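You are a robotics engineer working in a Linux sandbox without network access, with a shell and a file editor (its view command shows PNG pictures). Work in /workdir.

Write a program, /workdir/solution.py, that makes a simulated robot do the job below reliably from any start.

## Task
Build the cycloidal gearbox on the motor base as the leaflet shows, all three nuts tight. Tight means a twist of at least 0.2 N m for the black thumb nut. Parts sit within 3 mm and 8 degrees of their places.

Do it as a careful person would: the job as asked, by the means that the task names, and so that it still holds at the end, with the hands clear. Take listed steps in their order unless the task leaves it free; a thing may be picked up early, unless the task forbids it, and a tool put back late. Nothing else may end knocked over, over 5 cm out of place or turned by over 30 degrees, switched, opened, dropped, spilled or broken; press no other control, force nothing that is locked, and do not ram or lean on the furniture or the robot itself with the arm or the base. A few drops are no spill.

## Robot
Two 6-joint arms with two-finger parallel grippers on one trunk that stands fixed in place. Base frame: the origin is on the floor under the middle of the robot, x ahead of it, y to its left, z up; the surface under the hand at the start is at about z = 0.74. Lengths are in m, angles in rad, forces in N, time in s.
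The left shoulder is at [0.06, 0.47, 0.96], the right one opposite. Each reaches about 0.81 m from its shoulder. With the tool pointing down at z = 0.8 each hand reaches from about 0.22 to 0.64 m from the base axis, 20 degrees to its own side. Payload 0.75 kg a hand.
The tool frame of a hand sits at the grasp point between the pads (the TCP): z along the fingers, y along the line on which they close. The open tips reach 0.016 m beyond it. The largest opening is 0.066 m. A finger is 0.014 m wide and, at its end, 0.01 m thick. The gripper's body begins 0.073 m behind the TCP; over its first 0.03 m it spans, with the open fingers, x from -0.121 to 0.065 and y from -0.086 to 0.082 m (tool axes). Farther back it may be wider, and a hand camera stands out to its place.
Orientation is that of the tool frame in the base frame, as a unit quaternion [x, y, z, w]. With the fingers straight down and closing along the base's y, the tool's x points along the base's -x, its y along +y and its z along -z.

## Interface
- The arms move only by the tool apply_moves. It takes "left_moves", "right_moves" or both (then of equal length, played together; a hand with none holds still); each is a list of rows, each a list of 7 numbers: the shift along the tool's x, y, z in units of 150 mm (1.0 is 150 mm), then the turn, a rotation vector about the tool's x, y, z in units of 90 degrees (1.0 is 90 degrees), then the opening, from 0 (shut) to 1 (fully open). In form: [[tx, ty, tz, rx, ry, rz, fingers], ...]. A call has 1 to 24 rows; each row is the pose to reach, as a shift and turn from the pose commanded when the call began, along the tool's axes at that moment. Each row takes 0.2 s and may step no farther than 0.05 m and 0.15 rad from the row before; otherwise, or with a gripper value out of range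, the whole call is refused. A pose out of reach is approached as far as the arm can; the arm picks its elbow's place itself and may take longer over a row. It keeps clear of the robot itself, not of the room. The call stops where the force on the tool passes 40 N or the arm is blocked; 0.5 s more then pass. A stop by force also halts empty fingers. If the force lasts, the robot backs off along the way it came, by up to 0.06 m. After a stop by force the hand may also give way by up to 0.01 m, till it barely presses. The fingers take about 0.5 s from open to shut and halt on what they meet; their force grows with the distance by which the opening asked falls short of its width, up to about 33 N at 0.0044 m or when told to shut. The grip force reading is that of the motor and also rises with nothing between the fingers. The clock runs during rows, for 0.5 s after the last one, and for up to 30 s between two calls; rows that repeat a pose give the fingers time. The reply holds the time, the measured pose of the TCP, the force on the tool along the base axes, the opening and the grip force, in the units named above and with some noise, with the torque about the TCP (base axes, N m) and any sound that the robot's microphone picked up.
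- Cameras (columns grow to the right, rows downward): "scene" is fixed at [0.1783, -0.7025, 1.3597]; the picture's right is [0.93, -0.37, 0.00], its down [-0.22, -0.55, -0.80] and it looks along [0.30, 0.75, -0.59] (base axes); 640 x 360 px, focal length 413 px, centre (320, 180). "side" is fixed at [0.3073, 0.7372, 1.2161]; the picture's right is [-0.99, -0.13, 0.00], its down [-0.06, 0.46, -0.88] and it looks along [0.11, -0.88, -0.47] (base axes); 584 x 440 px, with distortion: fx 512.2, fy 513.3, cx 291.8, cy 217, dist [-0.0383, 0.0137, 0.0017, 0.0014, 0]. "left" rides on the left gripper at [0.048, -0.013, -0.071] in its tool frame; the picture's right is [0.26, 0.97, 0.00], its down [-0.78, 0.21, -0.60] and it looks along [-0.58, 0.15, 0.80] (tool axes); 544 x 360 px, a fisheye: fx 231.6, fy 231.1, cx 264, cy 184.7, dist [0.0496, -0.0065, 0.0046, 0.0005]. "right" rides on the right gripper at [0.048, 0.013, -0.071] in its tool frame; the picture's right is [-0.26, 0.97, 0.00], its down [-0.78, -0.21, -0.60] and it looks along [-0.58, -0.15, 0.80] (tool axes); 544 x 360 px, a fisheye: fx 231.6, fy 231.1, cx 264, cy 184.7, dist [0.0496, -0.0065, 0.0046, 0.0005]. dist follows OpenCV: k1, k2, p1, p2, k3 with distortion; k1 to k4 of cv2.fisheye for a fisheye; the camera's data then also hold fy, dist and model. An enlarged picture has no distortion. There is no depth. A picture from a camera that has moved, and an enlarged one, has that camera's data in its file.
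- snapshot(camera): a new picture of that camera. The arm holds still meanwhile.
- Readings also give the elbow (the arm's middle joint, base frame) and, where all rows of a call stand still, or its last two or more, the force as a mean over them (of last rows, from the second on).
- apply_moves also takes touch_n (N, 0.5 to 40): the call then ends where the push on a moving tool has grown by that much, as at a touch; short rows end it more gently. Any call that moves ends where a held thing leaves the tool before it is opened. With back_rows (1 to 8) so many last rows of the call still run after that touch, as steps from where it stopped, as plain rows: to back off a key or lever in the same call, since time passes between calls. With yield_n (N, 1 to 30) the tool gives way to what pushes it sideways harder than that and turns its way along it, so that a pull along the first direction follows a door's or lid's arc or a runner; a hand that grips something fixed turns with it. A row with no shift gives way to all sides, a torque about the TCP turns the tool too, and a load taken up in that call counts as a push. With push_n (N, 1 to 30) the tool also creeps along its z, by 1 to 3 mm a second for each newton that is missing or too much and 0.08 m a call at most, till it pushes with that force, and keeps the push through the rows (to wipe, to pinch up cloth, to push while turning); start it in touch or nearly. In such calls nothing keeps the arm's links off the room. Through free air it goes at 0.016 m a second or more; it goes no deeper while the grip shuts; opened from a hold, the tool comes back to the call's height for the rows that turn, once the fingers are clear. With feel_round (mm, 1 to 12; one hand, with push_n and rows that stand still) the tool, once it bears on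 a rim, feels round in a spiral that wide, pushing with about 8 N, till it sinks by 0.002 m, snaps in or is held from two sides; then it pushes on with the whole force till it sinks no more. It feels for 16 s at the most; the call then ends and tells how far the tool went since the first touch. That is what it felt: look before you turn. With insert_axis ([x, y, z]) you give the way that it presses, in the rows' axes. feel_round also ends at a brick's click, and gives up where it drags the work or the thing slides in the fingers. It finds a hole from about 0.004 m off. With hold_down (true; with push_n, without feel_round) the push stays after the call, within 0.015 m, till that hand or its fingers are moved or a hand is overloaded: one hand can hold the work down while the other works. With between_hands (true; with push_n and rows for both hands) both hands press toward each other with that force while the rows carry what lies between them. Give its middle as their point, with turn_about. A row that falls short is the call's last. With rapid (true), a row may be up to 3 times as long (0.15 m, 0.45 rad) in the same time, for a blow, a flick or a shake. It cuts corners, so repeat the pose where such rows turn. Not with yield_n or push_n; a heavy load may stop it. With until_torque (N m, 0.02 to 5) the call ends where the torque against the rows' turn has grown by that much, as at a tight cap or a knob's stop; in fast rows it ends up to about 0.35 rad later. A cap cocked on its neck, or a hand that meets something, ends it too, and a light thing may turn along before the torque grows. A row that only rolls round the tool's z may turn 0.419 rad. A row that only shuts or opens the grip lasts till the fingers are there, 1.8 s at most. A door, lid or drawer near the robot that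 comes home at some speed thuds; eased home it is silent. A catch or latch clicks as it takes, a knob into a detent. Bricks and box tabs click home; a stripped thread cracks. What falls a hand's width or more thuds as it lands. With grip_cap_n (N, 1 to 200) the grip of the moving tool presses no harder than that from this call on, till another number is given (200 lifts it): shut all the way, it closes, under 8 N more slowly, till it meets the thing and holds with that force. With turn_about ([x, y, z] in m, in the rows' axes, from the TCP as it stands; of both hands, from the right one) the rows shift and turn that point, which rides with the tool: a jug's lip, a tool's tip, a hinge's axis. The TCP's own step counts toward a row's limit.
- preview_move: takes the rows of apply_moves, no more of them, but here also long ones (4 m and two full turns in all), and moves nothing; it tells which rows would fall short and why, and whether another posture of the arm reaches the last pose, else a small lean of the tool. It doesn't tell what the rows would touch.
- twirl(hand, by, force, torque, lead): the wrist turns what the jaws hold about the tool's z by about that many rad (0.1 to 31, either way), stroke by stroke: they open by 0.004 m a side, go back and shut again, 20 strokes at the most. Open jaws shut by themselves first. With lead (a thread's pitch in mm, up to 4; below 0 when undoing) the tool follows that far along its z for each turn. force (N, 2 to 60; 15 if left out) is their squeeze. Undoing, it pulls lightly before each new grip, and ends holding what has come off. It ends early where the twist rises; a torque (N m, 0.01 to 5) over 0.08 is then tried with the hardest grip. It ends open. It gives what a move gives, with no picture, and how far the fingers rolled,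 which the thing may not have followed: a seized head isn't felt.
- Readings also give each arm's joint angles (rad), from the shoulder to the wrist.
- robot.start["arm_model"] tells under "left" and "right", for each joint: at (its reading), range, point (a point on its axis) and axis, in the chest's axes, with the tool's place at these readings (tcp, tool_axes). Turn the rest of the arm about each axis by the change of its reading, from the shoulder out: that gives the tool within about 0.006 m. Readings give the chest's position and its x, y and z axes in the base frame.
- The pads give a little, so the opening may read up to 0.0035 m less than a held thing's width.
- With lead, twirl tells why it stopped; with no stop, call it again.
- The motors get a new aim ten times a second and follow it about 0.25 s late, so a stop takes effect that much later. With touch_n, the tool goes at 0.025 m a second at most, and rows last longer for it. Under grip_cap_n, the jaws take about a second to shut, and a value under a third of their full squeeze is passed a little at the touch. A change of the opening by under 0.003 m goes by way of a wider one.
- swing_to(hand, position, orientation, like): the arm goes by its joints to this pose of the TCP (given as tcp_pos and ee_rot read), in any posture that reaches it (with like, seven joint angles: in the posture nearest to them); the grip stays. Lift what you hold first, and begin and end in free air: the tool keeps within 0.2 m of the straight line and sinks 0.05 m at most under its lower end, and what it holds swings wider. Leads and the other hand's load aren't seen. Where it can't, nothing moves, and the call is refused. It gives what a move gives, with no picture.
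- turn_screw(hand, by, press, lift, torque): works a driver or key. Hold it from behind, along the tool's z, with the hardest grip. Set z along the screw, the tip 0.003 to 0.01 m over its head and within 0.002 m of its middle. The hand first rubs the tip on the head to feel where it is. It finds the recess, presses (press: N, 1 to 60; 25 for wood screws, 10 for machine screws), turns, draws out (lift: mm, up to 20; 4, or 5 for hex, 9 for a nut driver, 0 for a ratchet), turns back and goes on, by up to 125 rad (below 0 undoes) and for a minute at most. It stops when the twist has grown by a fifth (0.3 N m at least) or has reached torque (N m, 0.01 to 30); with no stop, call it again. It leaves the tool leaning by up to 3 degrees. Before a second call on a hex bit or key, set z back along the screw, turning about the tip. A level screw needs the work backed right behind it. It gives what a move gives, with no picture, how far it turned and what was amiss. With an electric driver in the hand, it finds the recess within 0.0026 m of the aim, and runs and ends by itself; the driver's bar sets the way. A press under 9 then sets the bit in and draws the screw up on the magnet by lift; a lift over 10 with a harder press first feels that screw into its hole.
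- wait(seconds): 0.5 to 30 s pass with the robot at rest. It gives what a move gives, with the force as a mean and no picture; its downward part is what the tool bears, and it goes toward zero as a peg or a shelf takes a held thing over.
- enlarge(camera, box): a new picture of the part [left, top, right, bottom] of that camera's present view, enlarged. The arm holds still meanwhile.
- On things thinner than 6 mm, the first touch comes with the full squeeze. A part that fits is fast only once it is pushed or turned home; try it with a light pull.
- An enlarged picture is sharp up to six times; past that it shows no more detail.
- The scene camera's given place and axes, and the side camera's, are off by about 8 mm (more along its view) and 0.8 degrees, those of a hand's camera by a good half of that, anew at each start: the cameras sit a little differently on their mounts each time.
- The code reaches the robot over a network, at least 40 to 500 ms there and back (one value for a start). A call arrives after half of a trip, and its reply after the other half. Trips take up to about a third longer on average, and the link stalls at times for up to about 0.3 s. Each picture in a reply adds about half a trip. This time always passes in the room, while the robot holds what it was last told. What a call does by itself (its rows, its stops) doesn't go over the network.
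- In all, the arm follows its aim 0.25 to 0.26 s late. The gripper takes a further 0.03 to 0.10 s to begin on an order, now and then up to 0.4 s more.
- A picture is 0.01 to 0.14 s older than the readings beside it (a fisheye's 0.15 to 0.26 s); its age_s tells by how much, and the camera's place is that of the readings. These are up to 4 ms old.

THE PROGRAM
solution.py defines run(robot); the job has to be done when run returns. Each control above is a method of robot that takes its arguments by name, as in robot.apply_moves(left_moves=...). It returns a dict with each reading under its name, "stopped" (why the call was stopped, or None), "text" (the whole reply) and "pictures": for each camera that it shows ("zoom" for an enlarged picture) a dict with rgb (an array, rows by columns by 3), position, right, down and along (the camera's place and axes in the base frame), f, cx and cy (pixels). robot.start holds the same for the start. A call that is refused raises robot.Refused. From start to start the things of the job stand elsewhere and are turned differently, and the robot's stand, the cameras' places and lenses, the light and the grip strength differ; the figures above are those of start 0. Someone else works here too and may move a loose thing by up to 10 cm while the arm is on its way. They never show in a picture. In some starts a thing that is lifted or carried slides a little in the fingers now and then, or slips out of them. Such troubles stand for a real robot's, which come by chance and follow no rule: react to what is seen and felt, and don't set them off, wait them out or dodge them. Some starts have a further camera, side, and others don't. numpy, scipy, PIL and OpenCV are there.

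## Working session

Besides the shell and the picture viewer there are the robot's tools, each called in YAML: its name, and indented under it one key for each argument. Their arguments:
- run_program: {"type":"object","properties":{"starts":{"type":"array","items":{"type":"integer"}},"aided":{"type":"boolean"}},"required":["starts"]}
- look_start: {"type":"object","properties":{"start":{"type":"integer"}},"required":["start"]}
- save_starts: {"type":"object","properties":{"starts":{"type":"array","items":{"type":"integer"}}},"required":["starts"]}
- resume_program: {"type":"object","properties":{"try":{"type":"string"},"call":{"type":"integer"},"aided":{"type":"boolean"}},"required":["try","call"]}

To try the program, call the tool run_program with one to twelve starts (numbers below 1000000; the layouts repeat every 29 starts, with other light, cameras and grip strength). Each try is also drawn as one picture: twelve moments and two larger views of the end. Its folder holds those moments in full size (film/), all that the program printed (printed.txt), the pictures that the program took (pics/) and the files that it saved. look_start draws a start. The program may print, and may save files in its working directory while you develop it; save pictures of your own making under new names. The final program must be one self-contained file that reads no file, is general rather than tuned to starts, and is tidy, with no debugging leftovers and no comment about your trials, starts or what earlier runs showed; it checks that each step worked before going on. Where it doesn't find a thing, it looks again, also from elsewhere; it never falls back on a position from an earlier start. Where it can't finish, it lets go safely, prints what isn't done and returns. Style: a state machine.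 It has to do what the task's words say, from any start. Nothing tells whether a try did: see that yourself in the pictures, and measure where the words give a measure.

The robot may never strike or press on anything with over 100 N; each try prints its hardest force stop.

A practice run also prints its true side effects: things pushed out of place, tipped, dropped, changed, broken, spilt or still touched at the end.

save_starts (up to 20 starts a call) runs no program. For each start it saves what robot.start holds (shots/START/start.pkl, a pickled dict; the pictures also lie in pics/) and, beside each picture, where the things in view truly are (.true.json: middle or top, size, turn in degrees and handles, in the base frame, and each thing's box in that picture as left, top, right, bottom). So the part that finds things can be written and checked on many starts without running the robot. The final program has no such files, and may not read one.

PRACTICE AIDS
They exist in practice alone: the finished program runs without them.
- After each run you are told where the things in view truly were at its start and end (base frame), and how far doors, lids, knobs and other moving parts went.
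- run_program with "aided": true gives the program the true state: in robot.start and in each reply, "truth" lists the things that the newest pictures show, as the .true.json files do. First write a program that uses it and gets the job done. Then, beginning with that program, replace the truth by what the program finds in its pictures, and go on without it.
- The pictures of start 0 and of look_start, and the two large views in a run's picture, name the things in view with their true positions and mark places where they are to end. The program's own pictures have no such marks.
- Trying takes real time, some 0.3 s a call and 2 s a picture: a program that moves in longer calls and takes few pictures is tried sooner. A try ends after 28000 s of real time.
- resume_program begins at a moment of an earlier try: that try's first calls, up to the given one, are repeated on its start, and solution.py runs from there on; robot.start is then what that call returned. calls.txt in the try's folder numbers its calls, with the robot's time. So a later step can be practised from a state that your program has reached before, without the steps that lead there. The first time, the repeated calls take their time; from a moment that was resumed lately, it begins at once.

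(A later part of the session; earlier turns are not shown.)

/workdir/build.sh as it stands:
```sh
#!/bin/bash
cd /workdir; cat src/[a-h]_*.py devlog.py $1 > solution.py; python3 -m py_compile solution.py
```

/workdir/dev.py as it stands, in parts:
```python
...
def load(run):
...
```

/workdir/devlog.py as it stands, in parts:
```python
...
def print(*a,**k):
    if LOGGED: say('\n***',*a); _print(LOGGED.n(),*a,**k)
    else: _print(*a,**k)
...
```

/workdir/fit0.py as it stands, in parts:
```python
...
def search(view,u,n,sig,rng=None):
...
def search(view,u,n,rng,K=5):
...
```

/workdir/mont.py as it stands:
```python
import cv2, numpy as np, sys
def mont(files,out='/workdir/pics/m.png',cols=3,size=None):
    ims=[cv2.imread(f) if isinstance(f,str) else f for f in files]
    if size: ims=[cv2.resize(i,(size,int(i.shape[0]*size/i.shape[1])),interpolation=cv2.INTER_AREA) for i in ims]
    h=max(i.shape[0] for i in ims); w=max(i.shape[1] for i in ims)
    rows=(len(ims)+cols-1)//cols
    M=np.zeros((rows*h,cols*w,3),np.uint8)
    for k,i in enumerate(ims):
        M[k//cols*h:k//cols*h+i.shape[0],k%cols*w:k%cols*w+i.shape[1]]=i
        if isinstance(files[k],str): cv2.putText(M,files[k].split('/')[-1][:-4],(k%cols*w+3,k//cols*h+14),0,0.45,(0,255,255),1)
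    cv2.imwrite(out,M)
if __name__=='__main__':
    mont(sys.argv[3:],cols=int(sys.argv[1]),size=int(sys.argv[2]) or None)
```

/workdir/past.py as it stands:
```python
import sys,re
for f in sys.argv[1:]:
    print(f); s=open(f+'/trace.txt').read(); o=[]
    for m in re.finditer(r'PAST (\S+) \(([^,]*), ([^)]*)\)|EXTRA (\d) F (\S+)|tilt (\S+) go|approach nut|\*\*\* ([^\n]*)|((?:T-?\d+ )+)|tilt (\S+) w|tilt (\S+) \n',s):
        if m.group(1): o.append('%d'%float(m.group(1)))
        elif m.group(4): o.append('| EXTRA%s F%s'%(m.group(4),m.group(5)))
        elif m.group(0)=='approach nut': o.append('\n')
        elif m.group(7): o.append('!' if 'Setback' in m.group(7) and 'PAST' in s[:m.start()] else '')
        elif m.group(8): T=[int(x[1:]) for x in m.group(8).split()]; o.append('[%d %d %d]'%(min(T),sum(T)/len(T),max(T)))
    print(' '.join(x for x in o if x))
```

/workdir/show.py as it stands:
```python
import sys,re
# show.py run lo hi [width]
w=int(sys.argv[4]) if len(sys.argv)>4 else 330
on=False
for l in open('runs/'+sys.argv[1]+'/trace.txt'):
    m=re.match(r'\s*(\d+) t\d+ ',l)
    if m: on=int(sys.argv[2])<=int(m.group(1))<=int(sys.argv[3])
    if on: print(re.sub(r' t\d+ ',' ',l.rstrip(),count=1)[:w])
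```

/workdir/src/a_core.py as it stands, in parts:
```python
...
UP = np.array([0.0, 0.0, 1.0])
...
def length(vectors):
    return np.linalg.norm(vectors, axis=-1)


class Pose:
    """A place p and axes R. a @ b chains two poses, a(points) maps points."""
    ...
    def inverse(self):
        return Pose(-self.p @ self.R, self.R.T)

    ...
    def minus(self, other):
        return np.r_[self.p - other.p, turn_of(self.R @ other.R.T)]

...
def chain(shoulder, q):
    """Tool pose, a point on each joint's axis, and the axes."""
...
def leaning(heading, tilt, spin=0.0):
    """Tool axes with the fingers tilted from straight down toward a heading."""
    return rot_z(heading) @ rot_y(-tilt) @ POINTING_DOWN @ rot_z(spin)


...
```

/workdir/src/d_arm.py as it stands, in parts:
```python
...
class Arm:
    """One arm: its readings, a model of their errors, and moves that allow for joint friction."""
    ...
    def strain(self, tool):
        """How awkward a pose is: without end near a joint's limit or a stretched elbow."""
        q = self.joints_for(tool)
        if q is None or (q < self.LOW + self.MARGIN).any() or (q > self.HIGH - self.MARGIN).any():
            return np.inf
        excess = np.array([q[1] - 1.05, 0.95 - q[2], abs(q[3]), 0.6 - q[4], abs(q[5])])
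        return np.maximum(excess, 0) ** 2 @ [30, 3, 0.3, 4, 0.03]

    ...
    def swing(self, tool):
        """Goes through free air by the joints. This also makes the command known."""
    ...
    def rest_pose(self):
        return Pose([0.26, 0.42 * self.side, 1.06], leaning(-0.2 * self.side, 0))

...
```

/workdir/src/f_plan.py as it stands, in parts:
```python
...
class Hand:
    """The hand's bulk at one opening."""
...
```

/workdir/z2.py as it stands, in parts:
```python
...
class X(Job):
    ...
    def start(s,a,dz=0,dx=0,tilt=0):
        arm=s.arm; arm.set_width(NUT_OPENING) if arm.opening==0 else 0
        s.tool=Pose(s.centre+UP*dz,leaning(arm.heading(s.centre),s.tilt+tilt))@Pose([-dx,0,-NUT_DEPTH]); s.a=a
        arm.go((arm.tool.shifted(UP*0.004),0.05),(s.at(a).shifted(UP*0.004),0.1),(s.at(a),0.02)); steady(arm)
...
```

View /workdir/start0/pics/000_scene.png

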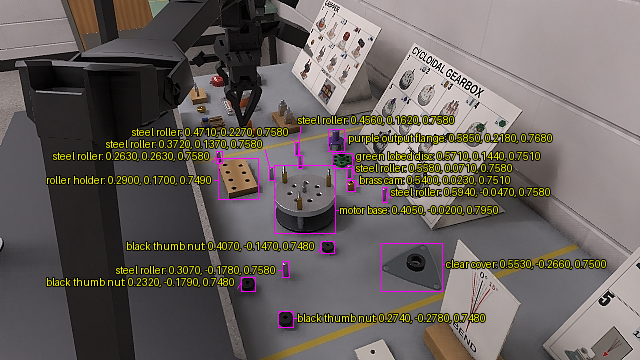

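```bash
cd /workdir; ls runs | tail -12; ls shots; cat lay.py | head -30; python3 past.py runs/038_start*; python3 show.py 038_start6 0 400 260
```

```text
036_start12
036_start19
036_start2
036_start3
037_start0
037_start19
037_start2
037_start3
038_start1
038_start4
038_start6
038_start8
0
1
10
11
12
13
14
15
16
17
18
19
2
3
4
5
6
7
8
9
import pickle,json,glob,sys
import numpy as np, cv2
from PIL import Image
def truth(i):
    T={}
    best=[]
    for f in glob.glob(f'shots/{i}/pics/*.true.json'):
        for t in json.load(open(f))['things']:
            T[(t['name'],tuple(t['centre']))]=t
    return list(T.values())
if __name__=='__main__':
  for i in range(20):
    T=truth(i)
    print(i,len(T))
    for t in sorted(T,key=lambda t:t['name']):
        print('   ',t['name'],t['centre'],t['size'],t['yaw'],t['tilt'],t['foot_top_z'])
runs/038_start1

 0 0 -23 -23 [0 7 13] 58 [18 25 37] 83 [16 24 34] 87 | EXTRA3 F32.6 87 87 [15 24 33] 90 90 [16 24 37] 92 
 0 0 -22 -22 [3 21 31] 23 [-14 23 41] 27 | EXTRA2 F32.7 27 28 29 
 0 0 -27 -27 [2 18 31] 18 [9 25 37] 22 | EXTRA1 F32.6 22 24 24
runs/038_start4

 0 0 -38 -38 [0 8 22] 44 [9 23 31] 56 [9 21 33] 59 | EXTRA3 F33.6 59 59 [17 25 37] 62 62 [8 23 39] 65 
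 0 0 -19 -19 [4 20 34] 23 [10 23 33] 26 | EXTRA2 F33.8 26 ! 28 28 28 
 
 ! 0 0 30 30 [-5 -2 6] 111 [-2 2 8] -170 [-6 0 7] -88 [-8 8 22] -23 [12 20 34] -17 [7 20 30] 16
runs/038_start6

 0 0 -22 -22 [-1 2 7] 59 [12 24 40] 104 [20 30 40] 108 | EXTRA3 F33.4 108 108 [13 29 42] 111 111 [16 29 44] 114 
 0 0 2 2 [16 33 53] ! 38 38 38 [17 26 40] 69 
 ! 0 0 2 2 [15 25 36] 28 [17 26 40] 31
runs/038_start8

 0 0 -23 -23 [8 19 36] 21 [10 23 39] 25 | EXTRA3 F33.7 25 25 [12 23 38] 28 28 [11 24 37] 31 
 0 0 -25 -25 [5 15 28] 18 [8 19 29] 22 [10 20 32] 25 | EXTRA2 F33.5 25 26 ! 26 26 26 
 0 0 5 5 [8 22 35] 23 [13 22 35] 26 | EXTRA1 F33.4 26 27 27
  0 prepare f0.91/130 b0.84/856 f0.91/128 b0.77/866 b0.75/862 b0.76/872 b0.80/804 b0.74/821 f0.91/132 b0.83/860 f0.91/127 b0.77/803 b0.79/856 b0.80/892 b0.79/858 b0.81/817
  61 take_stock [('co', 0.455, -0.124), ('di', 0.421, 0.363), ('fl', 0.497, 0.281), ('ca', 0.577, 0.029), ('nu', 0.324, -0.045), ('nu', 0.333, 0.095), ('nu', 0.309, -0.263), ('ro', 0.616, 0.127), ('ro', 0.265, 0.206), ('ro', 0.553, 0.155), ('ro', 0.265, -0.059
61 choose plan left tilt 0.64 cost 2.0
  61 approach cam [0.577 0.029] look 0.86 (1.1,1.3,0.8,-2588.8) plan left tilt 0.64 cost 1.8
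  64 take go (-1.0,2.6,-4.2) look 0.89 (-0.1,0.8,0.4,16.8) go (1.4,1.9,-2.0) w16.5 go (-1.8,1.4,-3.8)
  69 bring hand 0.90 (-0.9,2.3,1.3,-0.0,4.9) stop 1.2
  72 set_down hand 0.90 (0.0,-0.1,0.2,-1.3,-0.9) go (-0.8,-0.1,-2.1) go (0.8,0.4,-1.9) go (1.0,-0.2,3.4) w23.4 go (0.2,-1.0,-0.3)
78 choose plan left tilt 0.15 cost 0.2
  78 approach cam [0.297 0.076] look 0.89 (0.9,0.1,1.3,20.1) plan left tilt 0.15 cost 0.2
  82 take go (0.6,-0.2,0.4) look 0.89 (-0.0,0.2,-0.2,13.9) go (0.8,-0.3,0.5) w16.6 go (-0.6,1.1,-0.7)
  87 bring hand 0.90 (-0.6,0.5,0.4,-2.3,23.5) seat 0.3
  90 insert hand 0.86 (-0.0,0.1,0.3,3.7,13.2) base 0.78/566 (-0.2,0.4,-0.0,0.9) off (-0.8,-0.3,64.5,6.0,4.6,-14.6) go (0.3,0.6,-1.0) hand 0.87 (-0.1,0.0,0.1,-1.9,1.3) base 0.76/468 (0.0,0.1,0.3,-1.2) off (0.4,0.4,36.6,3.9,-1.0,-4.9) go (0.0,-0.2,-1.0) go (-0.3
  103 inspect base 0.75/455 (0.2,0.3,0.6,-0.2) seated 0.81 (0.1,-0.0,0.3,4.7)
104 choose plan left tilt 0.04 cost 0.0
  104 approach roller [0.277 0.168] look 0.73 (1.9,-1.0,-2.6,-0.0) plan left tilt 0.04 cost 0.0
  107 take go (0.4,0.0,0.4) look 0.79 (-1.6,0.6,2.3,0.0) go (0.9,0.3,1.0) w8.8 go (-0.1,0.1,0.2)
  112 bring hand 0.77 (-0.5,-0.1,-0.0,18.8,-0.3) seat 0.0
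  115 insert hand 0.88 (0.3,-0.2,-0.8,-5.2,0.0) base 0.73/513 (-0.1,-0.3,0.2,-2.4) off (-0.0,1.6,75.4,4.7,-6.8,3.2) go (0.3,-0.5,-0.8) hand 0.79 (-0.1,0.1,1.0,11.0,0.5) base 0.71/261 (0.2,-0.0,0.2,-2.4) off (0.2,-0.4,15.2,20.7,5.2,0.9) go (0.4,-0.4,-1.3) go (0
  125 inspect base 0.76/524 (-0.3,-0.2,0.6,-1.0) seated 0.73 (0.2,0.2,-0.9,0.0)
126 choose plan left tilt 0.10 cost 0.0
  126 approach roller [0.428 0.199] look 0.74 (0.9,-0.4,-0.3,-0.0) plan left tilt 0.10 cost 0.0
  129 take go (-0.3,1.4,-0.5) look 0.77 (-0.6,0.2,0.4,-0.0) go (1.1,-0.4,0.4) w8.3 go (-1.2,0.4,-1.5)
  134 bring hand 0.82 (-0.9,-0.1,0.5,10.7,-0.4) seat 0.1
  137 insert hand 0.79 (-0.4,0.2,0.9,-4.9,-0.0) base 0.70/927 (-0.3,0.3,0.4,-2.0) off (1.5,-0.5,72.7,-3.2,-11.6,-1.1) go (-0.4,0.5,-1.2) hand 0.64 (0.1,-0.1,0.2,16.5,0.6) base 0.72/734 (0.5,0.2,0.4,1.4) off (-0.9,0.2,15.6,11.1,9.6,-1.4) go (-0.7,-0.1,-0.8) go 
  147 inspect base 0.72/801 (-0.0,0.1,0.5,-0.1) seated 0.65 (0.2,0.0,-0.6,-0.0)
148 choose plan left tilt 0.02 cost 0.0
  148 approach roller [0.265 0.206] look 0.79 (0.9,-0.4,-0.4,0.0) plan left tilt 0.02 cost 0.0
  151 take go (0.7,-0.8,1.7) look 0.83 (0.1,-0.0,0.2,0.0) go (-0.8,-0.4,0.8) w8.7 go (0.3,1.4,-0.7)
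  156 bring hand 0.88 (0.4,-0.9,-0.4,1.4,0.1) seat 0.1
  159 insert hand 0.85 (0.3,-0.1,-0.7,2.4,0.0) base 0.75/791 (-0.0,-0.3,0.4,-1.7) off (0.4,1.2,73.2,8.2,-4.2,1.1) go (-0.4,1.0,-1.6) hand 0.70 (0.6,0.1,-0.9,8.8,-0.2) base 0.74/383 (-0.0,-0.1,0.2,3.1) off (-0.7,1.8,16.6,8.3,5.9,-1.6) go (-0.4,-0.1,-2.7) go (0.
*** Setback: the roller stops 10 mm short of its seat
  166 recover
  169 bring hand 0.87 (-2.2,-0.4,0.7,-50.1,-0.2) seat 0.2
  171 insert hand 0.87 (-0.1,0.1,0.3,1.1,0.0) base 0.75/744 (0.2,0.1,0.3,-2.2) off (0.0,0.3,74.7,2.5,-3.9,2.7) go (-0.2,0.0,-1.2) hand 0.74 (-0.1,-0.1,0.7,11.3,0.0) base 0.72/369 (-0.2,-0.1,0.1,0.9) off (0.2,-0.0,15.4,12.4,8.8,1.1) go (-0.2,-0.2,-1.9) go (0.3,
  181 inspect base 0.75/507 (-0.2,-0.1,0.3,-0.2) seated 0.64 (0.1,0.0,1.7,-0.0)
182 choose plan left tilt 0.15 cost 0.1
  182 approach roller [0.427 0.155] look 0.76 (1.7,0.9,-0.2,0.0) plan left tilt 0.15 cost 0.1
  185 take go (-0.9,-0.4,-1.1) look 0.83 (-1.4,0.5,-0.0,0.0) go (0.6,0.4,0.4) w8.3 go (-0.9,0.4,-0.4)
  190 bring hand 0.84 (-1.1,-0.1,0.3,1.7,-0.8) seat 0.1
  192 insert hand 0.85 (0.1,0.1,-0.3,1.6,0.2) base 0.69/1140 (-0.2,0.0,0.1,0.5) off (-1.2,0.0,72.7,4.2,-1.4,-3.9) go (-0.3,-0.5,-0.8) hand 0.80 (0.4,-0.1,-0.5,11.9,0.7) base 0.69/887 (0.1,-0.4,0.5,-1.1) off (-0.6,0.3,16.3,18.1,2.2,-1.0) go (1.0,-0.4,-0.9) go (
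  202 inspect base 0.69/1025 (0.1,0.2,0.5,4.2) seated 0.78 (0.0,-0.1,-0.7,-0.0)
203 choose plan left tilt 0.21 cost 0.1
  203 approach roller [ 0.265 -0.059] look 0.79 (0.1,0.1,-0.2,0.0) plan left tilt 0.21 cost 0.1
  205 take go (-1.6,0.5,-0.2) look 0.85 (-0.2,0.5,0.8,0.0) go (-0.6,0.1,-0.8) w8.5 go (0.4,0.8,-1.2)
  210 bring hand 0.90 (-0.1,-0.2,-0.1,19.6,0.3) seat 0.2
  212 insert hand 0.83 (-0.2,0.2,0.7,4.9,0.9) base 0.71/1204 (-0.2,0.3,0.7,-1.5) off (-1.6,0.7,70.7,5.0,-1.5,4.2) go (-0.9,0.8,-2.7) hand 0.77 (-0.1,0.0,0.4,-1.0,-2.0) base 0.70/1010 (-0.0,-0.2,0.5,-0.6) off (-0.9,1.1,14.0,3.1,14.3,2.7) go (0.3,0.6,-1.4) go (-
  222 inspect base 0.72/1104 (-0.1,0.2,0.7,0.7) seated 0.75 (0.0,-0.1,-0.4,-0.0)
223 choose plan left tilt 0.22 cost 0.1
  223 approach roller [0.553 0.155] look 0.70 (1.5,0.7,-0.8,0.0) plan left tilt 0.22 cost 0.1
  225 take go (-1.2,1.4,-2.9) look 0.79 (-0.1,0.4,0.6,-0.0) go (0.7,0.3,-1.4) w8.4 go (0.0,-0.1,-1.8)
  230 bring hand 0.90 (-0.0,0.6,0.2,1.8,0.1) seat 0.5
  232 insert hand 0.90 (0.1,0.0,-0.3,9.0,0.1) base 0.69/1268 (0.2,-0.1,0.3,1.2) off (-0.2,-0.1,74.4,3.4,3.8,-2.8) go (-0.4,-0.3,-1.4) hand 0.67 (0.0,0.0,0.2,6.0,1.3) base 0.70/1144 (0.0,-0.2,0.6,-2.0) off (-0.3,0.2,15.1,17.1,0.0,-3.1) go (0.3,-0.5,-0.9) go (1.
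  242 inspect base 0.70/1198 (0.4,-0.1,0.6,-0.6) seated 0.71 (0.2,-0.1,-0.4,-0.0)
243 choose plan left tilt 0.38 cost 0.4
  243 approach roller [0.616 0.127] look 0.67 (-1.6,1.6,0.5,0.0) plan left tilt 0.37 cost 0.4
  245 take go (-0.8,-0.4,-2.2) look 0.80 (1.0,-0.4,-0.2,-0.0) go (-2.4,1.0,-4.8)
*** Setback: the fingers do not get round the roller
  248 recover
  251 survey
  282 take_stock [('co', 0.456, -0.126), ('di', 0.42, 0.363), ('fl', 0.497, 0.28), ('nu', 0.333, 0.095), ('nu', 0.325, -0.045), ('nu', 0.308, -0.261), ('ro', 0.615, 0.127)]
282 choose plan left tilt 0.37 cost 0.4
  283 approach roller [0.615 0.127] look 0.68 (0.7,1.1,-0.1,0.0) plan left tilt 0.37 cost 0.4
  286 take go (-1.8,1.2,-5.1) look 0.80 (0.7,0.1,0.2,-0.0) go (-0.7,0.0,-1.6) w8.8 go (-1.4,0.3,-2.6)
  291 bring hand 0.89 (-0.4,0.6,0.5,7.7,1.6) seat 1.2
  293 insert hand 0.91 (-0.2,0.1,0.5,1.8,-0.7) base 0.69/1157 (-0.2,0.9,0.7,0.6) off (0.6,0.6,74.0,-4.8,-3.7,-3.1) go (0.2,0.1,-1.6) hand 0.80 (-0.0,0.1,0.3,1.3,-0.2) base 0.70/1142 (-0.1,-0.2,0.6,-2.1) off (0.4,0.3,15.2,1.3,1.7,3.0) go (-0.3,0.8,-3.9) go (0.7
  303 inspect base 0.69/1233 (-0.0,0.2,0.8,1.3) seated 0.74 (0.1,-0.0,-0.2,-0.0)
304 choose plan left tilt 0.30 cost 1.9
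  304 approach disc [0.42  0.363] look 0.85 (-0.2,0.0,0.6,83.9) plan left tilt 0.31 cost 2.0
  307 take go (-1.5,0.3,-0.3) look 0.86 (-0.2,0.3,-0.1,-1.7) go (-0.4,0.5,-0.6) w22.1 go (-0.8,-0.5,-1.4)
  312 bring hand 0.88 (-0.0,-0.6,0.4,0.3,0.1) seat 2.0
  315 insert hand 0.87 (-0.1,-0.0,0.0,-0.4,0.1) base 0.76/623 (-0.1,-0.2,-0.1,0.4) off (0.2,-0.7,64.7,3.0,0.6,-2.3) go (-0.4,0.0,-1.7) hand 0.85 (0.0,0.0,0.0,2.0,1.9) base 0.77/735 (-0.1,0.4,-0.2,0.3) off (-0.4,-0.2,32.3,1.0,-1.0,-5.5) go (-0.5,0.3,-2.2) go (-
  327 inspect base 0.78/1240 (0.0,0.3,0.1,-0.2) seated 0.79 (-0.2,0.0,-0.3,-4.0)
328 choose plan left tilt 0.16 cost 0.1
  328 approach flange [0.497 0.28 ] look 0.82 (-0.4,0.3,0.1,969.7) plan left tilt 0.16 cost 0.1
  331 take go (0.6,-0.6,0.4) look 0.85 (0.0,0.1,-0.1,2.0) go (0.0,1.2,0.1) w18.7 go (-0.7,0.5,-1.8)
  336 bring hand 0.83 (-0.1,1.2,-0.1,3.0,2.1) seat 0.1
  338 insert hand 0.82 (0.2,0.0,-0.0,2.8,-3.3) base 0.68/1044 (0.1,-0.8,0.3,-0.1) off (-0.4,1.7,61.3,6.6,2.6,2.6) go (-0.7,-0.2,-2.0) hand 0.82 (-0.0,0.0,-0.1,-2.0,-1.0) base 0.71/950 (-0.3,-0.2,0.4,-1.1) off (-0.7,0.2,25.0,5.1,2.8,0.9) go (-0.4,-0.5,-2.4) go 
  349 inspect base 0.56/1582 (0.2,0.2,0.5,-0.7) seated 0.81 (0.1,-0.1,0.3,2.5)
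350 choose plan right tilt 0.37 cost 0.4
  352 approach cover [ 0.456 -0.126] look 0.74 (-0.6,1.4,-0.8,2034.2) plan right tilt 0.37 cost 0.4
  355 take go (0.1,-1.2,-0.2) look 0.72 (-0.0,0.3,0.1,4.0) go (0.4,0.6,1.4) w34.9 go (-2.0,-1.0,-4.4)
  360 bring hand 0.61 (-0.1,0.6,-1.0,3.1,1.0) seat 0.5
  363 insert hand 0.63 (0.1,0.1,-0.3,15.2,1.0) base 0.58/1388 (-1.7,-2.4,-1.6,2.0) off (-1.3,2.0,44.0,-12.4,-1.0,-5.7) go (-2.7,0.7,-5.8) hand 0.61 (-0.0,-0.0,-0.0,1.1,3.1) base 0.56/1268 (-0.3,0.2,-2.3,-1.1) off (-2.4,0.3,31.9,-9.4,10.4,0.3) go (-1.5,-0.8,-4.
  376 inspect base 0.56/1399 (-0.1,-0.2,-1.7,-0.1) seated 0.67 (0.3,0.0,0.3,5.4)
377 choose plan left tilt 0.01 cost 0.0
  379 approach nut [0.333 0.095] look 0.84 (0.7,-0.2,-0.1,0.0) plan left tilt 0.01 cost 0.0
  382 take go (0.4,-0.6,-0.8) look 0.85 (-0.2,0.2,0.0,-0.0) go (-0.5,0.4,-0.8) w24.7 go (0.7,0.5,-0.6)
  387 bring hand 0.87 (-0.3,-0.0,-0.1,2.8,0.0) seat 0.0
  389 insert hand 0.85 (-0.1,-0.0,0.2,2.5,-0.0) base 0.68/771 (1.6,1.4,0.0,-2.3) off (-2.2,-0.9,23.6,3.1,-2.0,3.2) go (-0.2,-0.8,-1.0) hand 0.85 (-0.0,0.0,-0.0,0.1,0.0) base 0.68/753 (0.1,0.0,0.2,0.4) off (-0.2,-0.8,12.8,2.3,-3.1,4.2) go (-0.5,-0.4,-1.3) go (0
  398 inspect base 0.57/1325 (-0.3,-0.0,0.2,0.5) seated 0.88 (-0.2,0.1,-0.2,-0.0) PAST 0.0 (0.852, -90.0)
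  399 screw base 0.56/1246 (-0.1,-0.0,0.2,0.8) seated 0.86 (-0.2,0.1,-0.2,0.0) PAST 0.0 (0.852, -90.0) go (-0.2,0.6,-0.1) w24.8 w34.8 w25.1 w35.0 w25.6 w35.4 w24.9 w35.1 w24.7 w35.0 w24.9 w34.8 w24.9 w35.2 go (-0.5,0.1,-1.5) base 0.58/1267 (0.2,0.4,0.2,-1.5) s
```

```bash
cd /workdir; grep -l preview_move *.py old/* 2>/dev/null | head; cat q6.py; python3 - <<'E'
from dev import *
log,notes=load('runs/038_start1')
for n,l in enumerate(log):
    t=l[2].get('text','')
    if 'robot\'s body' in t: print(n,l[0],t[:700]); print()
for i in range(20):
    s=pickle.load(open(f'shots/{i}/start.pkl','rb')); print(i,s['chest position'],s['chest axes'][0],s['arm_model']['left']['point'][1])
E
```

```text
from dev import *
import collections,re
for s in (1,4,6,8):
    log,notes=load('runs/038_start%d'%s); C=collections.defaultdict(list)
    for n,(name,k,r,t) in enumerate(log[1:],1):
        for l in r.get('text','').split('\n'):
            if re.match(r'(t:|left_|right_|chest )',l) or not l.strip(): continue
            C[re.sub(r'-?\d+\.?\d*','#',l)[:150]].append((n,l))
    for k,v in C.items(): print(s,len(v),[x[0] for x in v[:12]],v[0][1][:330])
75 apply_moves t: 200.0
left_tcp_pos: [0.2636, -0.1093, 0.8246]
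left_ee_rot: [0.072, 0.911, -0.066, 0.401]
left_contact_force: [-2.3, 7.6, 1.9]
left_ft_torque: [0.11, -0.11, 0.11]
left_width: 0.0166
left_gripper_force: 32.2
left_joint angles: [1.461, 0.937, 0.0, 1.087, -0.958, 1.019, 1.792]
left_elbow: [0.0908, 0.194, 1.0904]
left hand out of reach, approached as far as the arm can: row 2 (row 2: the arm would meet the robot's body; short by 0.009 m and 0.0 rad)
right_tcp_pos: [0.2558, -0.4202, 1.061]
right_ee_rot: [-0.116, 0.993, 0.001, 0.01]
right_contact_force: [-0.3, 0.0, -0.1]
right_ft_torque: [-0.01, -0.02, 0.03]
right_width: 0.0658
right_gripper_force: 0.1
right_joint angles: [0.25, -0.534, 0.0, 2.0

76 apply_moves t: 204.3
left_tcp_pos: [0.2633, -0.1104, 0.8239]
left_ee_rot: [0.072, 0.911, -0.067, 0.4]
left_contact_force: [-0.3, -4.6, 2.6]
left_ft_torque: [0.13, 0.03, 0.23]
left_width: 0.0166
left_gripper_force: 31.7
left_joint angles: [1.461, 0.941, 0.0, 1.079, -0.953, 1.019, 1.789]
left_elbow: [0.0889, 0.1956, 1.0896]
left hand out of reach, approached as far as the arm can: row 17 (row 17: the arm would meet the robot's body; short by 0.004 m and 0.0 rad)
right_tcp_pos: [0.2558, -0.4202, 1.061]
right_ee_rot: [-0.116, 0.993, 0.001, 0.01]
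right_contact_force: [0.3, -0.6, -0.2]
right_ft_torque: [0.0, -0.01, 0.03]
right_width: 0.0658
right_gripper_force: 0.0
right_joint angles: [0.25, -0.534, 0.0, 2.06

207 apply_moves t: 561.0
left_tcp_pos: [0.2661, -0.1078, 0.8296]
left_ee_rot: [0.072, 0.901, -0.062, 0.423]
left_contact_force: [-0.2, 3.3, 3.4]
left_ft_torque: [0.06, 0.01, 0.09]
left_width: 0.0167
left_gripper_force: 31.7
left_joint angles: [1.47, 0.939, 0.0, 1.089, -1.009, 1.044, 1.819]
left_elbow: [0.0878, 0.1939, 1.0896]
left hand out of reach, approached as far as the arm can: row 2 (row 2: the arm would meet the robot's body; short by 0.008 m and 0.052 rad)
right_tcp_pos: [0.257, -0.4219, 1.0601]
right_ee_rot: [-0.111, 0.994, -0.002, 0.01]
right_contact_force: [0.1, 0.0, 0.2]
right_ft_torque: [-0.03, -0.04, -0.05]
right_width: 0.0663
right_gripper_force: 0.1
right_joint angles: [0.246, -0.532, 0.0, 2

213 apply_moves t: 577.4
left_tcp_pos: [0.201, 0.195, 0.8082]
left_ee_rot: [0.063, 0.991, 0.009, 0.118]
left_contact_force: [3.4, -8.0, -5.2]
left_ft_torque: [0.2, 0.04, 0.08]
left_width: 0.0229
left_gripper_force: 0.0
left_joint angles: [1.243, 0.183, 0.0, 2.323, -0.408, 0.599, 1.45]
left_elbow: [0.0991, 0.3603, 1.2461]
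left hand out of reach, approached as far as the arm can: row 14 (row 14: the arm would meet the robot's body; short by 0.026 m and 0.017 rad)
right_tcp_pos: [0.257, -0.4219, 1.0601]
right_ee_rot: [-0.111, 0.994, -0.002, 0.009]
right_contact_force: [0.2, -0.5, 0.0]
right_ft_torque: [-0.01, 0.01, 0.0]
right_width: 0.0663
right_gripper_force: 0.2
right_joint angles: [0.246, -0.531, 0.0, 2.065

0 [-0.0001, 0.0, 0.9599] [1.0, -0.0004, 0.0] [0.06, 0.47, 0.0]
1 [-0.0, -0.0001, 0.9601] [1.0, -0.0004, 0.0] [0.06, 0.47, 0.0]
2 [0.0002, -0.0002, 0.9599] [1.0, -0.0004, 0.0] [0.06, 0.47, 0.0]
3 [0.0, -0.0, 0.9602] [1.0, -0.0004, 0.0] [0.06, 0.47, 0.0]
4 [-0.0, -0.0001, 0.96] [1.0, -0.0004, 0.0] [0.06, 0.47, 0.0]
5 [-0.0001, 0.0001, 0.9599] [1.0, -0.0004, 0.0] [0.06, 0.47, 0.0]
6 [-0.0, 0.0001, 0.9601] [1.0, -0.0004, 0.0] [0.06, 0.47, 0.0]
7 [-0.0002, 0.0, 0.96] [1.0, 0.0, 0.0] [0.06, 0.47, 0.0]
8 [-0.0, 0.0001, 0.9599] [1.0, 0.0, 0.0] [0.06, 0.47, 0.0]
9 [-0.0001, -0.0001, 0.96] [1.0, -0.0004, 0.0] [0.06, 0.47, 0.0]
10 [-0.0, 0.0, 0.96] [1.0, 0.0, 0.0] [0.06, 0.47, 0.0]
11 [0.0001, -0.0, 0.9601] [1.0, -0.0004, 0.0] [0.06, 0.47, 0.0]
12 [-0.0002, -0.0001, 0.96] [1.0, -0.0004, 0.0] [0.06, 0.47, 0.0]
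13 [0.0002, -0.0001, 0.9599] [1.0, -0.0004, 0.0] [0.06, 0.47, 0.0]
14 [0.0001, 0.0001, 0.96] [1.0, 0.0, 0.0] [0.06, 0.47, 0.0]
15 [0.0001, 0.0001, 0.9598] [1.0, 0.0, 0.0] [0.06, 0.47, 0.0]
16 [0.0, 0.0001, 0.9602] [1.0, -0.0004, 0.0] [0.06, 0.47, 0.0]
17 [-0.0002, -0.0001, 0.96] [1.0, -0.0004, 0.0] [0.06, 0.47, 0.0]
18 [-0.0, -0.0001, 0.96] [1.0, -0.0004, 0.0] [0.06, 0.47, 0.0]
19 [-0.0, 0.0, 0.9602] [1.0, -0.0004, 0.0] [0.06, 0.47, 0.0]
```

```bash
cd /workdir; cat > z4.py <<'E'
def main(r):
    arms=[Arm(r,n) for n in ('right','left')]
    for a in arms: a.swing(a.rest_pose())
    out=[]; rng=np.random.default_rng(1)
    for a,N in ((arms[1],420),(arms[0],180)):
        a.swing(Pose([0.33,0.15*a.side,1.0],leaning(-0.6*a.side,0.1)))
        cmd=chain(a.shoulder,a.aim)[0]; k=0
        while k<N:
            p=np.array([rng.uniform(0.17,0.34),rng.uniform(-0.15,0.42)*a.side,0]); R=leaning(rng.uniform(-np.pi,np.pi),rng.uniform(-0.1,0.85))
            zs=np.arange(0.96,0.745,-0.01); poses=[Pose(p+UP*z,R) for z in zs]
            if any(a.strain(x)>8 for x in poses[::3]): continue
            steps=[(cmd.inverse()@x).minus(Pose()) for x in poses]
            rows=[[*(s[:3]/0.15),*(s[3:]/(np.pi/2)),0.4] for s in steps]
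            try: t=r.preview_move(**{a.name+'_moves':np.array(rows).tolist()})['text']
            except r.Refused as e: t='REF '+str(e)
            out.append((a.name,p,R,zs,t)); k+=1
            if k<4: print(t[:600])
        a.swing(a.rest_pose())
    _pickle.dump(out,open('probe.pkl','wb'))
E
./build.sh z4.py
```

```text
(no output)
```

run_program:
  starts: [1]
  aided: true

```text
start 1: the program ran to its end; ended at 215 s after 606 calls; force stops 0; side effects: none; picture: runs/039_start1/film.png
truly, at the start (base frame, m): brass cam middle [0.395, 0.187, 0.751], turned -9.0 degrees; steel roller middle [0.421, 0.047, 0.758], turned -21.0 degrees; steel roller middle [0.349, -0.094, 0.758], turned 104.0 degrees; steel roller middle [0.511, -0.057, 0.758], turned -37.0 degrees; steel roller middle [0.272, -0.18, 0.758], turned 145.0 degrees; steel roller middle [0.5, 0.144, 0.758], turned -124.0 degrees; steel roller middle [0.335, -0.139, 0.758], turned 30.0 degrees; steel roller middle [0.366, 0.145, 0.758], turned 5.0 degrees; green lobed disc middle [0.498, 0.023, 0.751], turned -16.0 degrees; purple output flange middle [0.627, -0.075, 0.768], turned -115.0 degrees; clear cover middle [0.596, -0.332, 0.75], turned 164.0 degrees; black thumb nut middle [0.565, -0.21, 0.748], turned 62.0 degrees; black thumb nut middle [0.461, -0.323, 0.748], turned -64.0 degrees; black thumb nut middle [0.343, -0.329, 0.748], turned 63.0 degrees; roller holder middle [0.34, 0.02, 0.749], turned -90.0 degrees; orange fingertip middle [0.435, 0.22, 0.753], turned -90.0 degrees
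truly, at the end (base frame, m): brass cam middle [0.395, 0.187, 0.751], turned -9.0 degrees; steel roller middle [0.421, 0.047, 0.758], turned -21.0 degrees; steel roller middle [0.349, -0.094, 0.758], turned 104.0 degrees; steel roller middle [0.511, -0.057, 0.758], turned -37.0 degrees; steel roller middle [0.272, -0.18, 0.758], turned 145.0 degrees; steel roller middle [0.5, 0.144, 0.758], turned -124.0 degrees; steel roller middle [0.335, -0.139, 0.758], turned 30.0 degrees; steel roller middle [0.366, 0.145, 0.758], turned 5.0 degrees; green lobed disc middle [0.498, 0.023, 0.751], turned -16.0 degrees; purple output flange middle [0.627, -0.075, 0.768], turned -115.0 degrees; clear cover middle [0.596, -0.332, 0.75], turned 164.0 degrees; black thumb nut middle [0.565, -0.21, 0.748], turned 62.0 degrees; black thumb nut middle [0.461, -0.323, 0.748], turned -64.0 degrees; black thumb nut middle [0.343, -0.329, 0.748], turned 63.0 degrees; brass hand nut middle [0.315, 0.44, 0.748], turned -90.0 degrees; blue lock pin middle [0.331, 0.352, 0.755], turned -90.0 degrees
4 left hand would fall short: row 12, 13, 14, 15, 16, 17, 18, 19, 20, 21, 22 (row 12: the arm would meet the robot's body; short by 0.004 m and 0.0 rad; no clear posture reaches the last pose from here)
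5 left hand would fall short: row 21, 22 (row 21: the arm would meet the robot's body; short by 0.012 m and 0.0 rad; no clear posture reaches the last pose from here; it does with the tool turned by [-0.105, 0.192, -0.14] rad about the base axes)
6 every row is in reach
426 right hand would fall short: row 13, 14, 15, 16, 17, 18, 19, 20, 21, 22 (row 13: the arm would meet the robot's body; short by 0.008 m and 0.0 rad; no clear posture reaches the last pose from here; it does with the tool turned by [-0.227, -0.087, 0.122] rad about the base axes)
427 every row is in reach
428 right hand would fall short: row 16, 17, 18, 19, 20, 21, 22 (row 16: the arm would meet the robot's body; short by 0.012 m and 0.0 rad; no clear posture reaches the last pose from here; it does with the tool turned by [-0.349, 0.384, 0.07] rad about the base axes)
606 calls 606 real 348 s
```

```bash
cd /workdir; cat > r1.py <<'E'
from dev import *
import re
out=pickle.load(open('runs/039_start1/probe.pkl','rb'))
D=[]
for name,p,R,zs,t in out:
    m=re.search(r'\(row (\d+): ([^;]*); short by (\S+) m',t)
    if not m: D.append((name,p,R,None,None)); continue
    k=int(m.group(1))-1
    if 'body' not in m.group(2): print(t[:200]); continue
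    D.append((name,p,R,zs[k],float(m.group(3))))
pickle.dump(D,open('/tmp/D.pkl','wb'))
print(len(D),sum(d[3] is not None for d in D))
for name,p,R,z,s in sorted([d for d in D if d[3] is not None and d[0]=='left'],key=lambda d:d[1][1])[::4]:
    T=Pose(p+UP*(z+0.005),R)
    print(p[:2].round(3),'z %.2f short %.3f'%(z,s),'wrist',T([0,0,-0.2]).round(3),'back',T([0,0,-0.1]).round(3),'cam',T([0.06,0,-0.08]).round(3),'hous',T([-0.11,0,-0.1]).round(3))
E
python3 r1.py
```

```text
left hand would fall short: row 1, 2, 3, 4, 5, 6, 7, 8, 9, 10, 11, 12, 13, 14, 15, 16, 17, 18, 19, 20, 21, 22 (row 1: joint 6 at its end (1 is at the shoulder); short by 0.027 m and 0.454 rad; no clea
left hand would fall short: row 1, 2, 3, 4, 5, 6, 7, 8, 9, 10, 11, 12, 13, 14, 15, 16, 17, 18, 19, 20, 21, 22 (row 1: joint 6 at its end (1 is at the shoulder); short by 0.037 m and 0.593 rad; no clea
left hand would fall short: row 1, 2, 3, 4, 5, 6, 7, 8, 9, 10, 11, 12, 13, 14, 15, 16, 17, 18, 19, 20, 21, 22 (row 1: joint 6 at its end (1 is at the shoulder); short by 0.035 m and 0.419 rad; no clea
left hand would fall short: row 1, 2, 3, 4, 5, 6, 7, 8, 9, 10, 11, 12, 13, 14, 15, 16, 17, 18, 19, 20, 21, 22 (row 1: joint 6 at its end (1 is at the shoulder); short by 0.026 m and 0.454 rad; another
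left hand would fall short: row 1, 2, 3, 4, 5, 6, 7, 8, 9, 10, 11, 12, 13, 14, 15, 16, 17, 18, 19, 20, 21, 22 (row 1: joint 6 at its end (1 is at the shoulder); short by 0.025 m and 0.489 rad; another
left hand would fall short: row 1, 2, 3, 4, 5, 6, 7, 8, 9, 10, 11, 12, 13, 14, 15, 16, 17, 18, 19, 20, 21, 22 (row 1: joint 6 at its end (1 is at the shoulder); short by 0.018 m and 0.401 rad; another
right hand would fall short: row 1, 2, 3, 4, 5, 6, 7, 8, 9, 10, 11, 12, 13, 14, 15, 16, 17, 18, 19, 20, 21, 22 (row 1: joint 6 at its end (1 is at the shoulder); short by 0.03 m and 0.506 rad; no clea
right hand would fall short: row 1, 2, 3, 4, 5, 6, 7, 8, 9, 10, 11, 12, 13, 14, 15, 16, 17, 18, 19, 20, 21, 22 (row 1: joint 6 at its end (1 is at the shoulder); short by 0.044 m and 0.524 rad; no cle
right hand would fall short: row 1, 2, 3, 4, 5, 6, 7, 8, 9, 10, 11, 12, 13, 14, 15, 16, 17, 18, 19, 20, 21, 22 (row 1: joint 6 at its end (1 is at the shoulder); short by 0.018 m and 0.506 rad; anothe
right hand would fall short: row 1, 2, 3, 4, 5, 6, 7, 8, 9, 10, 11, 12, 13, 14, 15, 16, 17, 18, 19, 20, 21, 22 (row 1: joint 6 at its end (1 is at the shoulder); short by 0.043 m and 0.628 rad; no cle
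right hand would fall short: row 1, 2, 3, 4, 5, 6, 7, 8, 9, 10, 11, 12, 13, 14, 15, 16, 17, 18, 19, 20, 21, 22 (row 1: joint 6 at its end (1 is at the shoulder); short by 0.045 m and 0.593 rad; no cle
589 284
[ 0.277 -0.139] z 0.76 short 0.012 wrist [ 0.207 -0.064  0.937] back [ 0.242 -0.102  0.851] cam [ 0.214 -0.072  0.803] hous [ 0.307 -0.171  0.907]
[ 0.175 -0.104] z 0.85 short 0.004 wrist [ 0.166 -0.063  1.051] back [ 0.17  -0.084  0.953] cam [ 0.159 -0.031  0.921] hous [ 0.194 -0.189  0.976]
[ 0.263 -0.099] z 0.79 short 0.010 wrist [ 0.176 -0.042  0.966] back [ 0.22 -0.07  0.88] cam [ 0.186 -0.048  0.832] hous [ 0.298 -0.122  0.938]
[ 0.198 -0.092] z 0.85 short 0.004 wrist [ 0.169 -0.054  1.049] back [ 0.183 -0.073  0.952] cam [ 0.151 -0.03   0.919] hous [ 0.248 -0.158  0.978]
[ 0.233 -0.076] z 0.82 short 0.012 wrist [ 0.09  -0.036  0.959] back [ 0.161 -0.056  0.892] cam [ 0.137 -0.049  0.834] hous [ 0.232 -0.076  0.974]
[ 0.193 -0.067] z 0.85 short 0.004 wrist [ 0.25  -0.027  1.042] back [ 0.222 -0.047  0.949] cam [ 0.262 -0.019  0.909] hous [ 0.137 -0.106  0.987]
[ 0.219 -0.061] z 0.77 short 0.004 wrist [ 0.196 -0.062  0.974] back [ 0.208 -0.061  0.874] cam [ 0.151 -0.066  0.847] hous [ 0.317 -0.053  0.887]
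[ 0.208 -0.057] z 0.84 short 0.013 wrist [ 0.211 -0.061  1.045] back [ 0.21  -0.059  0.945] cam [ 0.175 -0.01   0.926] hous [ 0.273 -0.149  0.943]
[ 0.232 -0.047] z 0.78 short 0.011 wrist [ 0.234 -0.045  0.985] back [ 0.233 -0.046  0.885] cam [ 0.28  -0.01   0.864] hous [ 0.146 -0.113  0.887]
[ 0.237 -0.03 ] z 0.81 short 0.004 wrist [0.139 0.02  0.982] back [ 0.188 -0.005  0.898] cam [0.154 0.013 0.849] hous [ 0.27  -0.047  0.959]
[ 0.27  -0.024] z 0.82 short 0.007 wrist [0.131 0.003 0.966] back [ 0.2   -0.011  0.896] cam [ 0.173 -0.005  0.839] hous [ 0.276 -0.025  0.974]
[ 0.275 -0.007] z 0.80 short 0.003 wrist [0.16  0.077 0.944] back [0.218 0.035 0.875] cam [0.195 0.051 0.818] hous [ 0.279 -0.01   0.954]
[0.243 0.001] z 0.79 short 0.005 wrist [ 0.232 -0.028  0.993] back [ 0.238 -0.014  0.894] cam [ 0.218 -0.066  0.865] hous [0.276 0.088 0.911]
[0.298 0.01 ] z 0.76 short 0.012 wrist [0.15  0.024 0.9  ] back [0.224 0.017 0.832] cam [0.198 0.019 0.775] hous [0.298 0.01  0.914]
[0.173 0.023] z 0.85 short 0.004 wrist [0.203 0.023 1.053] back [0.188 0.023 0.954] cam [0.244 0.023 0.925] hous [0.079 0.024 0.97 ]
[0.212 0.029] z 0.84 short 0.013 wrist [0.221 0.049 1.044] back [0.217 0.039 0.944] cam [0.239 0.092 0.918] hous [ 0.175 -0.062  0.956]
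[0.207 0.036] z 0.81 short 0.011 wrist [0.16  0.017 1.009] back [0.183 0.026 0.912] cam [0.134 0.007 0.877] hous [0.283 0.065 0.939]
[0.231 0.055] z 0.82 short 0.009 wrist [0.086 0.068 0.963] back [0.159 0.062 0.894] cam [0.132 0.064 0.836] hous [0.234 0.055 0.974]
[0.28 0.06] z 0.79 short 0.005 wrist [0.153 0.007 0.94 ] back [0.217 0.034 0.867] cam [0.189 0.022 0.812] hous [0.29  0.064 0.943]
[0.242 0.075] z 0.80 short 0.009 wrist [0.156 0.033 0.98 ] back [0.199 0.054 0.893] cam [0.161 0.035 0.846] hous [0.286 0.097 0.946]
[0.21 0.08] z 0.84 short 0.013 wrist [0.211 0.07  1.045] back [0.21  0.075 0.945] cam [0.201 0.135 0.928] hous [ 0.228 -0.034  0.939]
[0.27  0.095] z 0.81 short 0.013 wrist [0.133 0.08  0.96 ] back [0.202 0.088 0.888] cam [0.172 0.084 0.832] hous [0.281 0.096 0.963]
[0.172 0.1  ] z 0.85 short 0.003 wrist [0.105 0.1   1.044] back [0.138 0.1   0.949] cam [0.088 0.1   0.91 ] hous [0.242 0.099 0.986]
[0.26  0.104] z 0.80 short 0.011 wrist [0.151 0.043 0.961] back [0.206 0.073 0.883] cam [0.175 0.057 0.83 ] hous [0.281 0.115 0.952]
[0.234 0.111] z 0.77 short 0.010 wrist [0.219 0.103 0.974] back [0.226 0.107 0.875] cam [0.279 0.138 0.86 ] hous [0.131 0.052 0.865]
[0.284 0.115] z 0.78 short 0.005 wrist [0.168 0.058 0.938] back [0.226 0.086 0.861] cam [0.196 0.072 0.807] hous [0.301 0.124 0.932]
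[0.256 0.118] z 0.75 short 0.011 wrist [0.24  0.127 0.954] back [0.248 0.123 0.855] cam [0.301 0.091 0.84 ] hous [0.154 0.178 0.844]
[0.178 0.127] z 0.84 short 0.012 wrist [0.038 0.093 0.984] back [0.108 0.11  0.914] cam [0.081 0.104 0.857] hous [0.182 0.128 0.994]
[0.231 0.132] z 0.81 short 0.006 wrist [0.225 0.144 1.015] back [0.228 0.138 0.915] cam [0.203 0.191 0.891] hous [0.276 0.039 0.922]
[0.193 0.136] z 0.85 short 0.004 wrist [0.213 0.259 1.012] back [0.203 0.198 0.933] cam [0.208 0.232 0.88 ] hous [0.189 0.113 1.002]
[0.222 0.143] z 0.82 short 0.005 wrist [0.219 0.196 1.018] back [0.221 0.169 0.921] cam [0.217 0.222 0.886] hous [0.228 0.064 0.951]
[0.194 0.163] z 0.85 short 0.004 wrist [0.128 0.075 1.022] back [0.161 0.119 0.938] cam [0.138 0.087 0.889] hous [0.216 0.192 0.999]
[0.222 0.175] z 0.78 short 0.004 wrist [0.17  0.175 0.978] back [0.196 0.175 0.882] cam [0.143 0.175 0.847] hous [0.302 0.174 0.91 ]
[0.181 0.192] z 0.85 short 0.004 wrist [0.139 0.205 1.05 ] back [0.16  0.198 0.953] cam [0.109 0.215 0.92 ] hous [0.263 0.165 0.977]
[0.212 0.208] z 0.80 short 0.013 wrist [0.257 0.181 0.998] back [0.235 0.194 0.901] cam [0.28  0.168 0.866] hous [0.143 0.247 0.93 ]
[0.184 0.217] z 0.85 short 0.004 wrist [0.08  0.173 1.02 ] back [0.132 0.195 0.937] cam [0.097 0.18  0.887] hous [0.215 0.23  1.   ]
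[0.254 0.227] z 0.80 short 0.005 wrist [0.157 0.169 0.97 ] back [0.206 0.198 0.887] cam [0.173 0.178 0.837] hous [0.284 0.244 0.95 ]
[0.272 0.236] z 0.81 short 0.009 wrist [0.14  0.211 0.963] back [0.206 0.224 0.889] cam [0.176 0.218 0.834] hous [0.286 0.239 0.963]
[0.176 0.266] z 0.85 short 0.004 wrist [0.274 0.273 1.029] back [0.225 0.269 0.942] cam [0.267 0.273 0.895] hous [0.13  0.262 0.996]
[0.182 0.28 ] z 0.84 short 0.012 wrist [0.191 0.285 1.045] back [0.187 0.283 0.945] cam [0.238 0.312 0.922] hous [0.092 0.228 0.95 ]
[0.199 0.287] z 0.84 short 0.014 wrist [0.209 0.282 1.045] back [0.204 0.285 0.945] cam [0.255 0.256 0.922] hous [0.108 0.338 0.951]
[0.276 0.293] z 0.79 short 0.012 wrist [0.17  0.202 0.938] back [0.223 0.247 0.867] cam [0.201 0.228 0.811] hous [0.283 0.299 0.943]
[0.25  0.306] z 0.79 short 0.014 wrist [0.198 0.24  0.976] back [0.224 0.273 0.886] cam [0.195 0.237 0.842] hous [0.286 0.351 0.932]
[0.21  0.312] z 0.84 short 0.009 wrist [0.267 0.358 1.031] back [0.238 0.335 0.938] cam [0.276 0.365 0.898] hous [0.159 0.27  0.978]
[0.279 0.321] z 0.77 short 0.006 wrist [0.216 0.242 0.947] back [0.247 0.282 0.861] cam [0.221 0.249 0.813] hous [0.306 0.356 0.917]
[0.228 0.348] z 0.78 short 0.010 wrist [0.232 0.346 0.985] back [0.23  0.347 0.885] cam [0.177 0.377 0.866] hous [0.326 0.294 0.883]
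[0.221 0.358] z 0.75 short 0.012 wrist [0.232 0.356 0.955] back [0.226 0.357 0.855] cam [0.166 0.368 0.838] hous [0.334 0.336 0.849]
[0.256 0.383] z 0.75 short 0.007 wrist [0.257 0.389 0.955] back [0.256 0.386 0.855] cam [0.273 0.443 0.833] hous [0.226 0.281 0.858]
[0.262 0.402] z 0.77 short 0.010 wrist [0.239 0.324 0.958] back [0.251 0.363 0.866] cam [0.238 0.318 0.824] hous [0.279 0.459 0.911]
[0.25  0.416] z 0.78 short 0.013 wrist [0.252 0.425 0.985] back [0.251 0.421 0.885] cam [0.232 0.363 0.868] hous [0.285 0.525 0.88 ]
```

```bash
cd /workdir; cat > r2.py <<'E'
from dev import *
D=pickle.load(open('/tmp/D.pkl','rb'))
hit=[Pose(p+UP*(z+s),R) for n,p,R,z,s in D if z is not None and z<0.955]; free=[Pose(p+UP*0.75,R) for n,p,R,z,s in D if z is None]
def box(P,X,Z):
    d=np.stack([P[...,0]-X,P[...,2]-Z],-1); return length(np.maximum(d,0))+np.minimum(d.max(-1),0)
# spheres along the tool
def model(x,T):
    X,Z=0.19,x[0]; S=x[1:].reshape(-1,4); out=[]
    C=np.r_[S[:,:3],S[:,:3]*[1,-1,1]]; r=np.r_[S[:,3],S[:,3]]
    P=np.einsum('nij,kj->nki',np.array([t.R for t in T]),C)+np.array([t.p for t in T])[:,None]
    return (box(P,X,Z)-r).min(1)
from scipy.optimize import least_squares
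x0=np.r_[0.8, 0,0.02,0,0.02, 0,0.03,-0.04,0.02, 0,0.06,-0.085,0.03, 0.05,0,-0.08,0.03, -0.09,0,-0.11,0.04]
f=lambda x:np.r_[model(x,hit),np.minimum(model(x,free),0),(x-x0)*0.02]
r=least_squares(f,x0,loss='soft_l1',f_scale=0.002); print(r.x[0],r.x[1:].reshape(-1,4)); e=model(r.x,hit); print(np.percentile(e,[0,5,50,95,100]),np.sort(model(r.x,free))[:8])
for w in (0.026,0.066):
  H=Hand(w); C=H.corners
  for X in (0.15,0.16,0.17,0.18,0.19,0.2,0.21):
    for Z in (0.78,0.79,0.8,0.81,0.82):
        e=np.array([box(t(C),X,Z).min() for t in hit]); g=np.array([box(t(C),X,Z).min() for t in free])
        print(w,X,Z,np.percentile(e,[0,5,50,95,100]).round(3),'lost',(g<e.max()).sum(),len(g)) if e.std()<0.009 else 0
E
python3 r2.py
```

```text
0.847811742081175 [[ 0.0036  0.0379  0.0097 -0.0044]
 [-0.0011  0.0355 -0.0452  0.0161]
 [-0.0003  0.0439 -0.1016  0.0274]
 [ 0.0552 -0.0312 -0.0697 -0.012 ]
 [-0.1057 -0.0508 -0.0921 -0.0078]]
[-0.0099 -0.0044  0.0002  0.0037  0.0413] [-0.0053 -0.0048 -0.0034 -0.0028 -0.0014 -0.0014 -0.0014 -0.0004]
0.026 0.17 0.81 [-0.003  0.012  0.027  0.041  0.07 ] lost 217 305
0.026 0.17 0.82 [-0.003  0.007  0.019  0.034  0.061] lost 185 305
0.026 0.18 0.81 [-0.011  0.007  0.026  0.034  0.068] lost 239 305
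0.026 0.18 0.82 [-0.013  0.001  0.016  0.028  0.058] lost 218 305
0.026 0.19 0.82 [-0.021 -0.003  0.016  0.022  0.058] lost 244 305
0.066 0.15 0.78 [0.022 0.041 0.056 0.064 0.1  ] lost 226 305
0.066 0.15 0.79 [0.019 0.036 0.047 0.056 0.09 ] lost 200 305
0.066 0.15 0.8 [0.017 0.03  0.04  0.049 0.08 ] lost 169 305
0.066 0.15 0.81 [0.017 0.022 0.033 0.042 0.07 ] lost 144 305
0.066 0.15 0.82 [0.009 0.015 0.026 0.037 0.061] lost 122 305
0.066 0.16 0.79 [0.009 0.028 0.045 0.051 0.088] lost 229 305
0.066 0.16 0.8 [0.008 0.023 0.036 0.042 0.078] lost 203 305
0.066 0.16 0.81 [0.007 0.019 0.027 0.036 0.068] lost 170 305
0.066 0.16 0.82 [0.006 0.01  0.019 0.029 0.058] lost 143 305
0.066 0.17 0.81 [-0.003  0.01   0.026  0.03   0.068] lost 209 305
0.066 0.17 0.82 [-0.003  0.007  0.016  0.024  0.058] lost 173 305
0.066 0.18 0.82 [-0.013 -0.     0.015  0.02   0.058] lost 215 305
```

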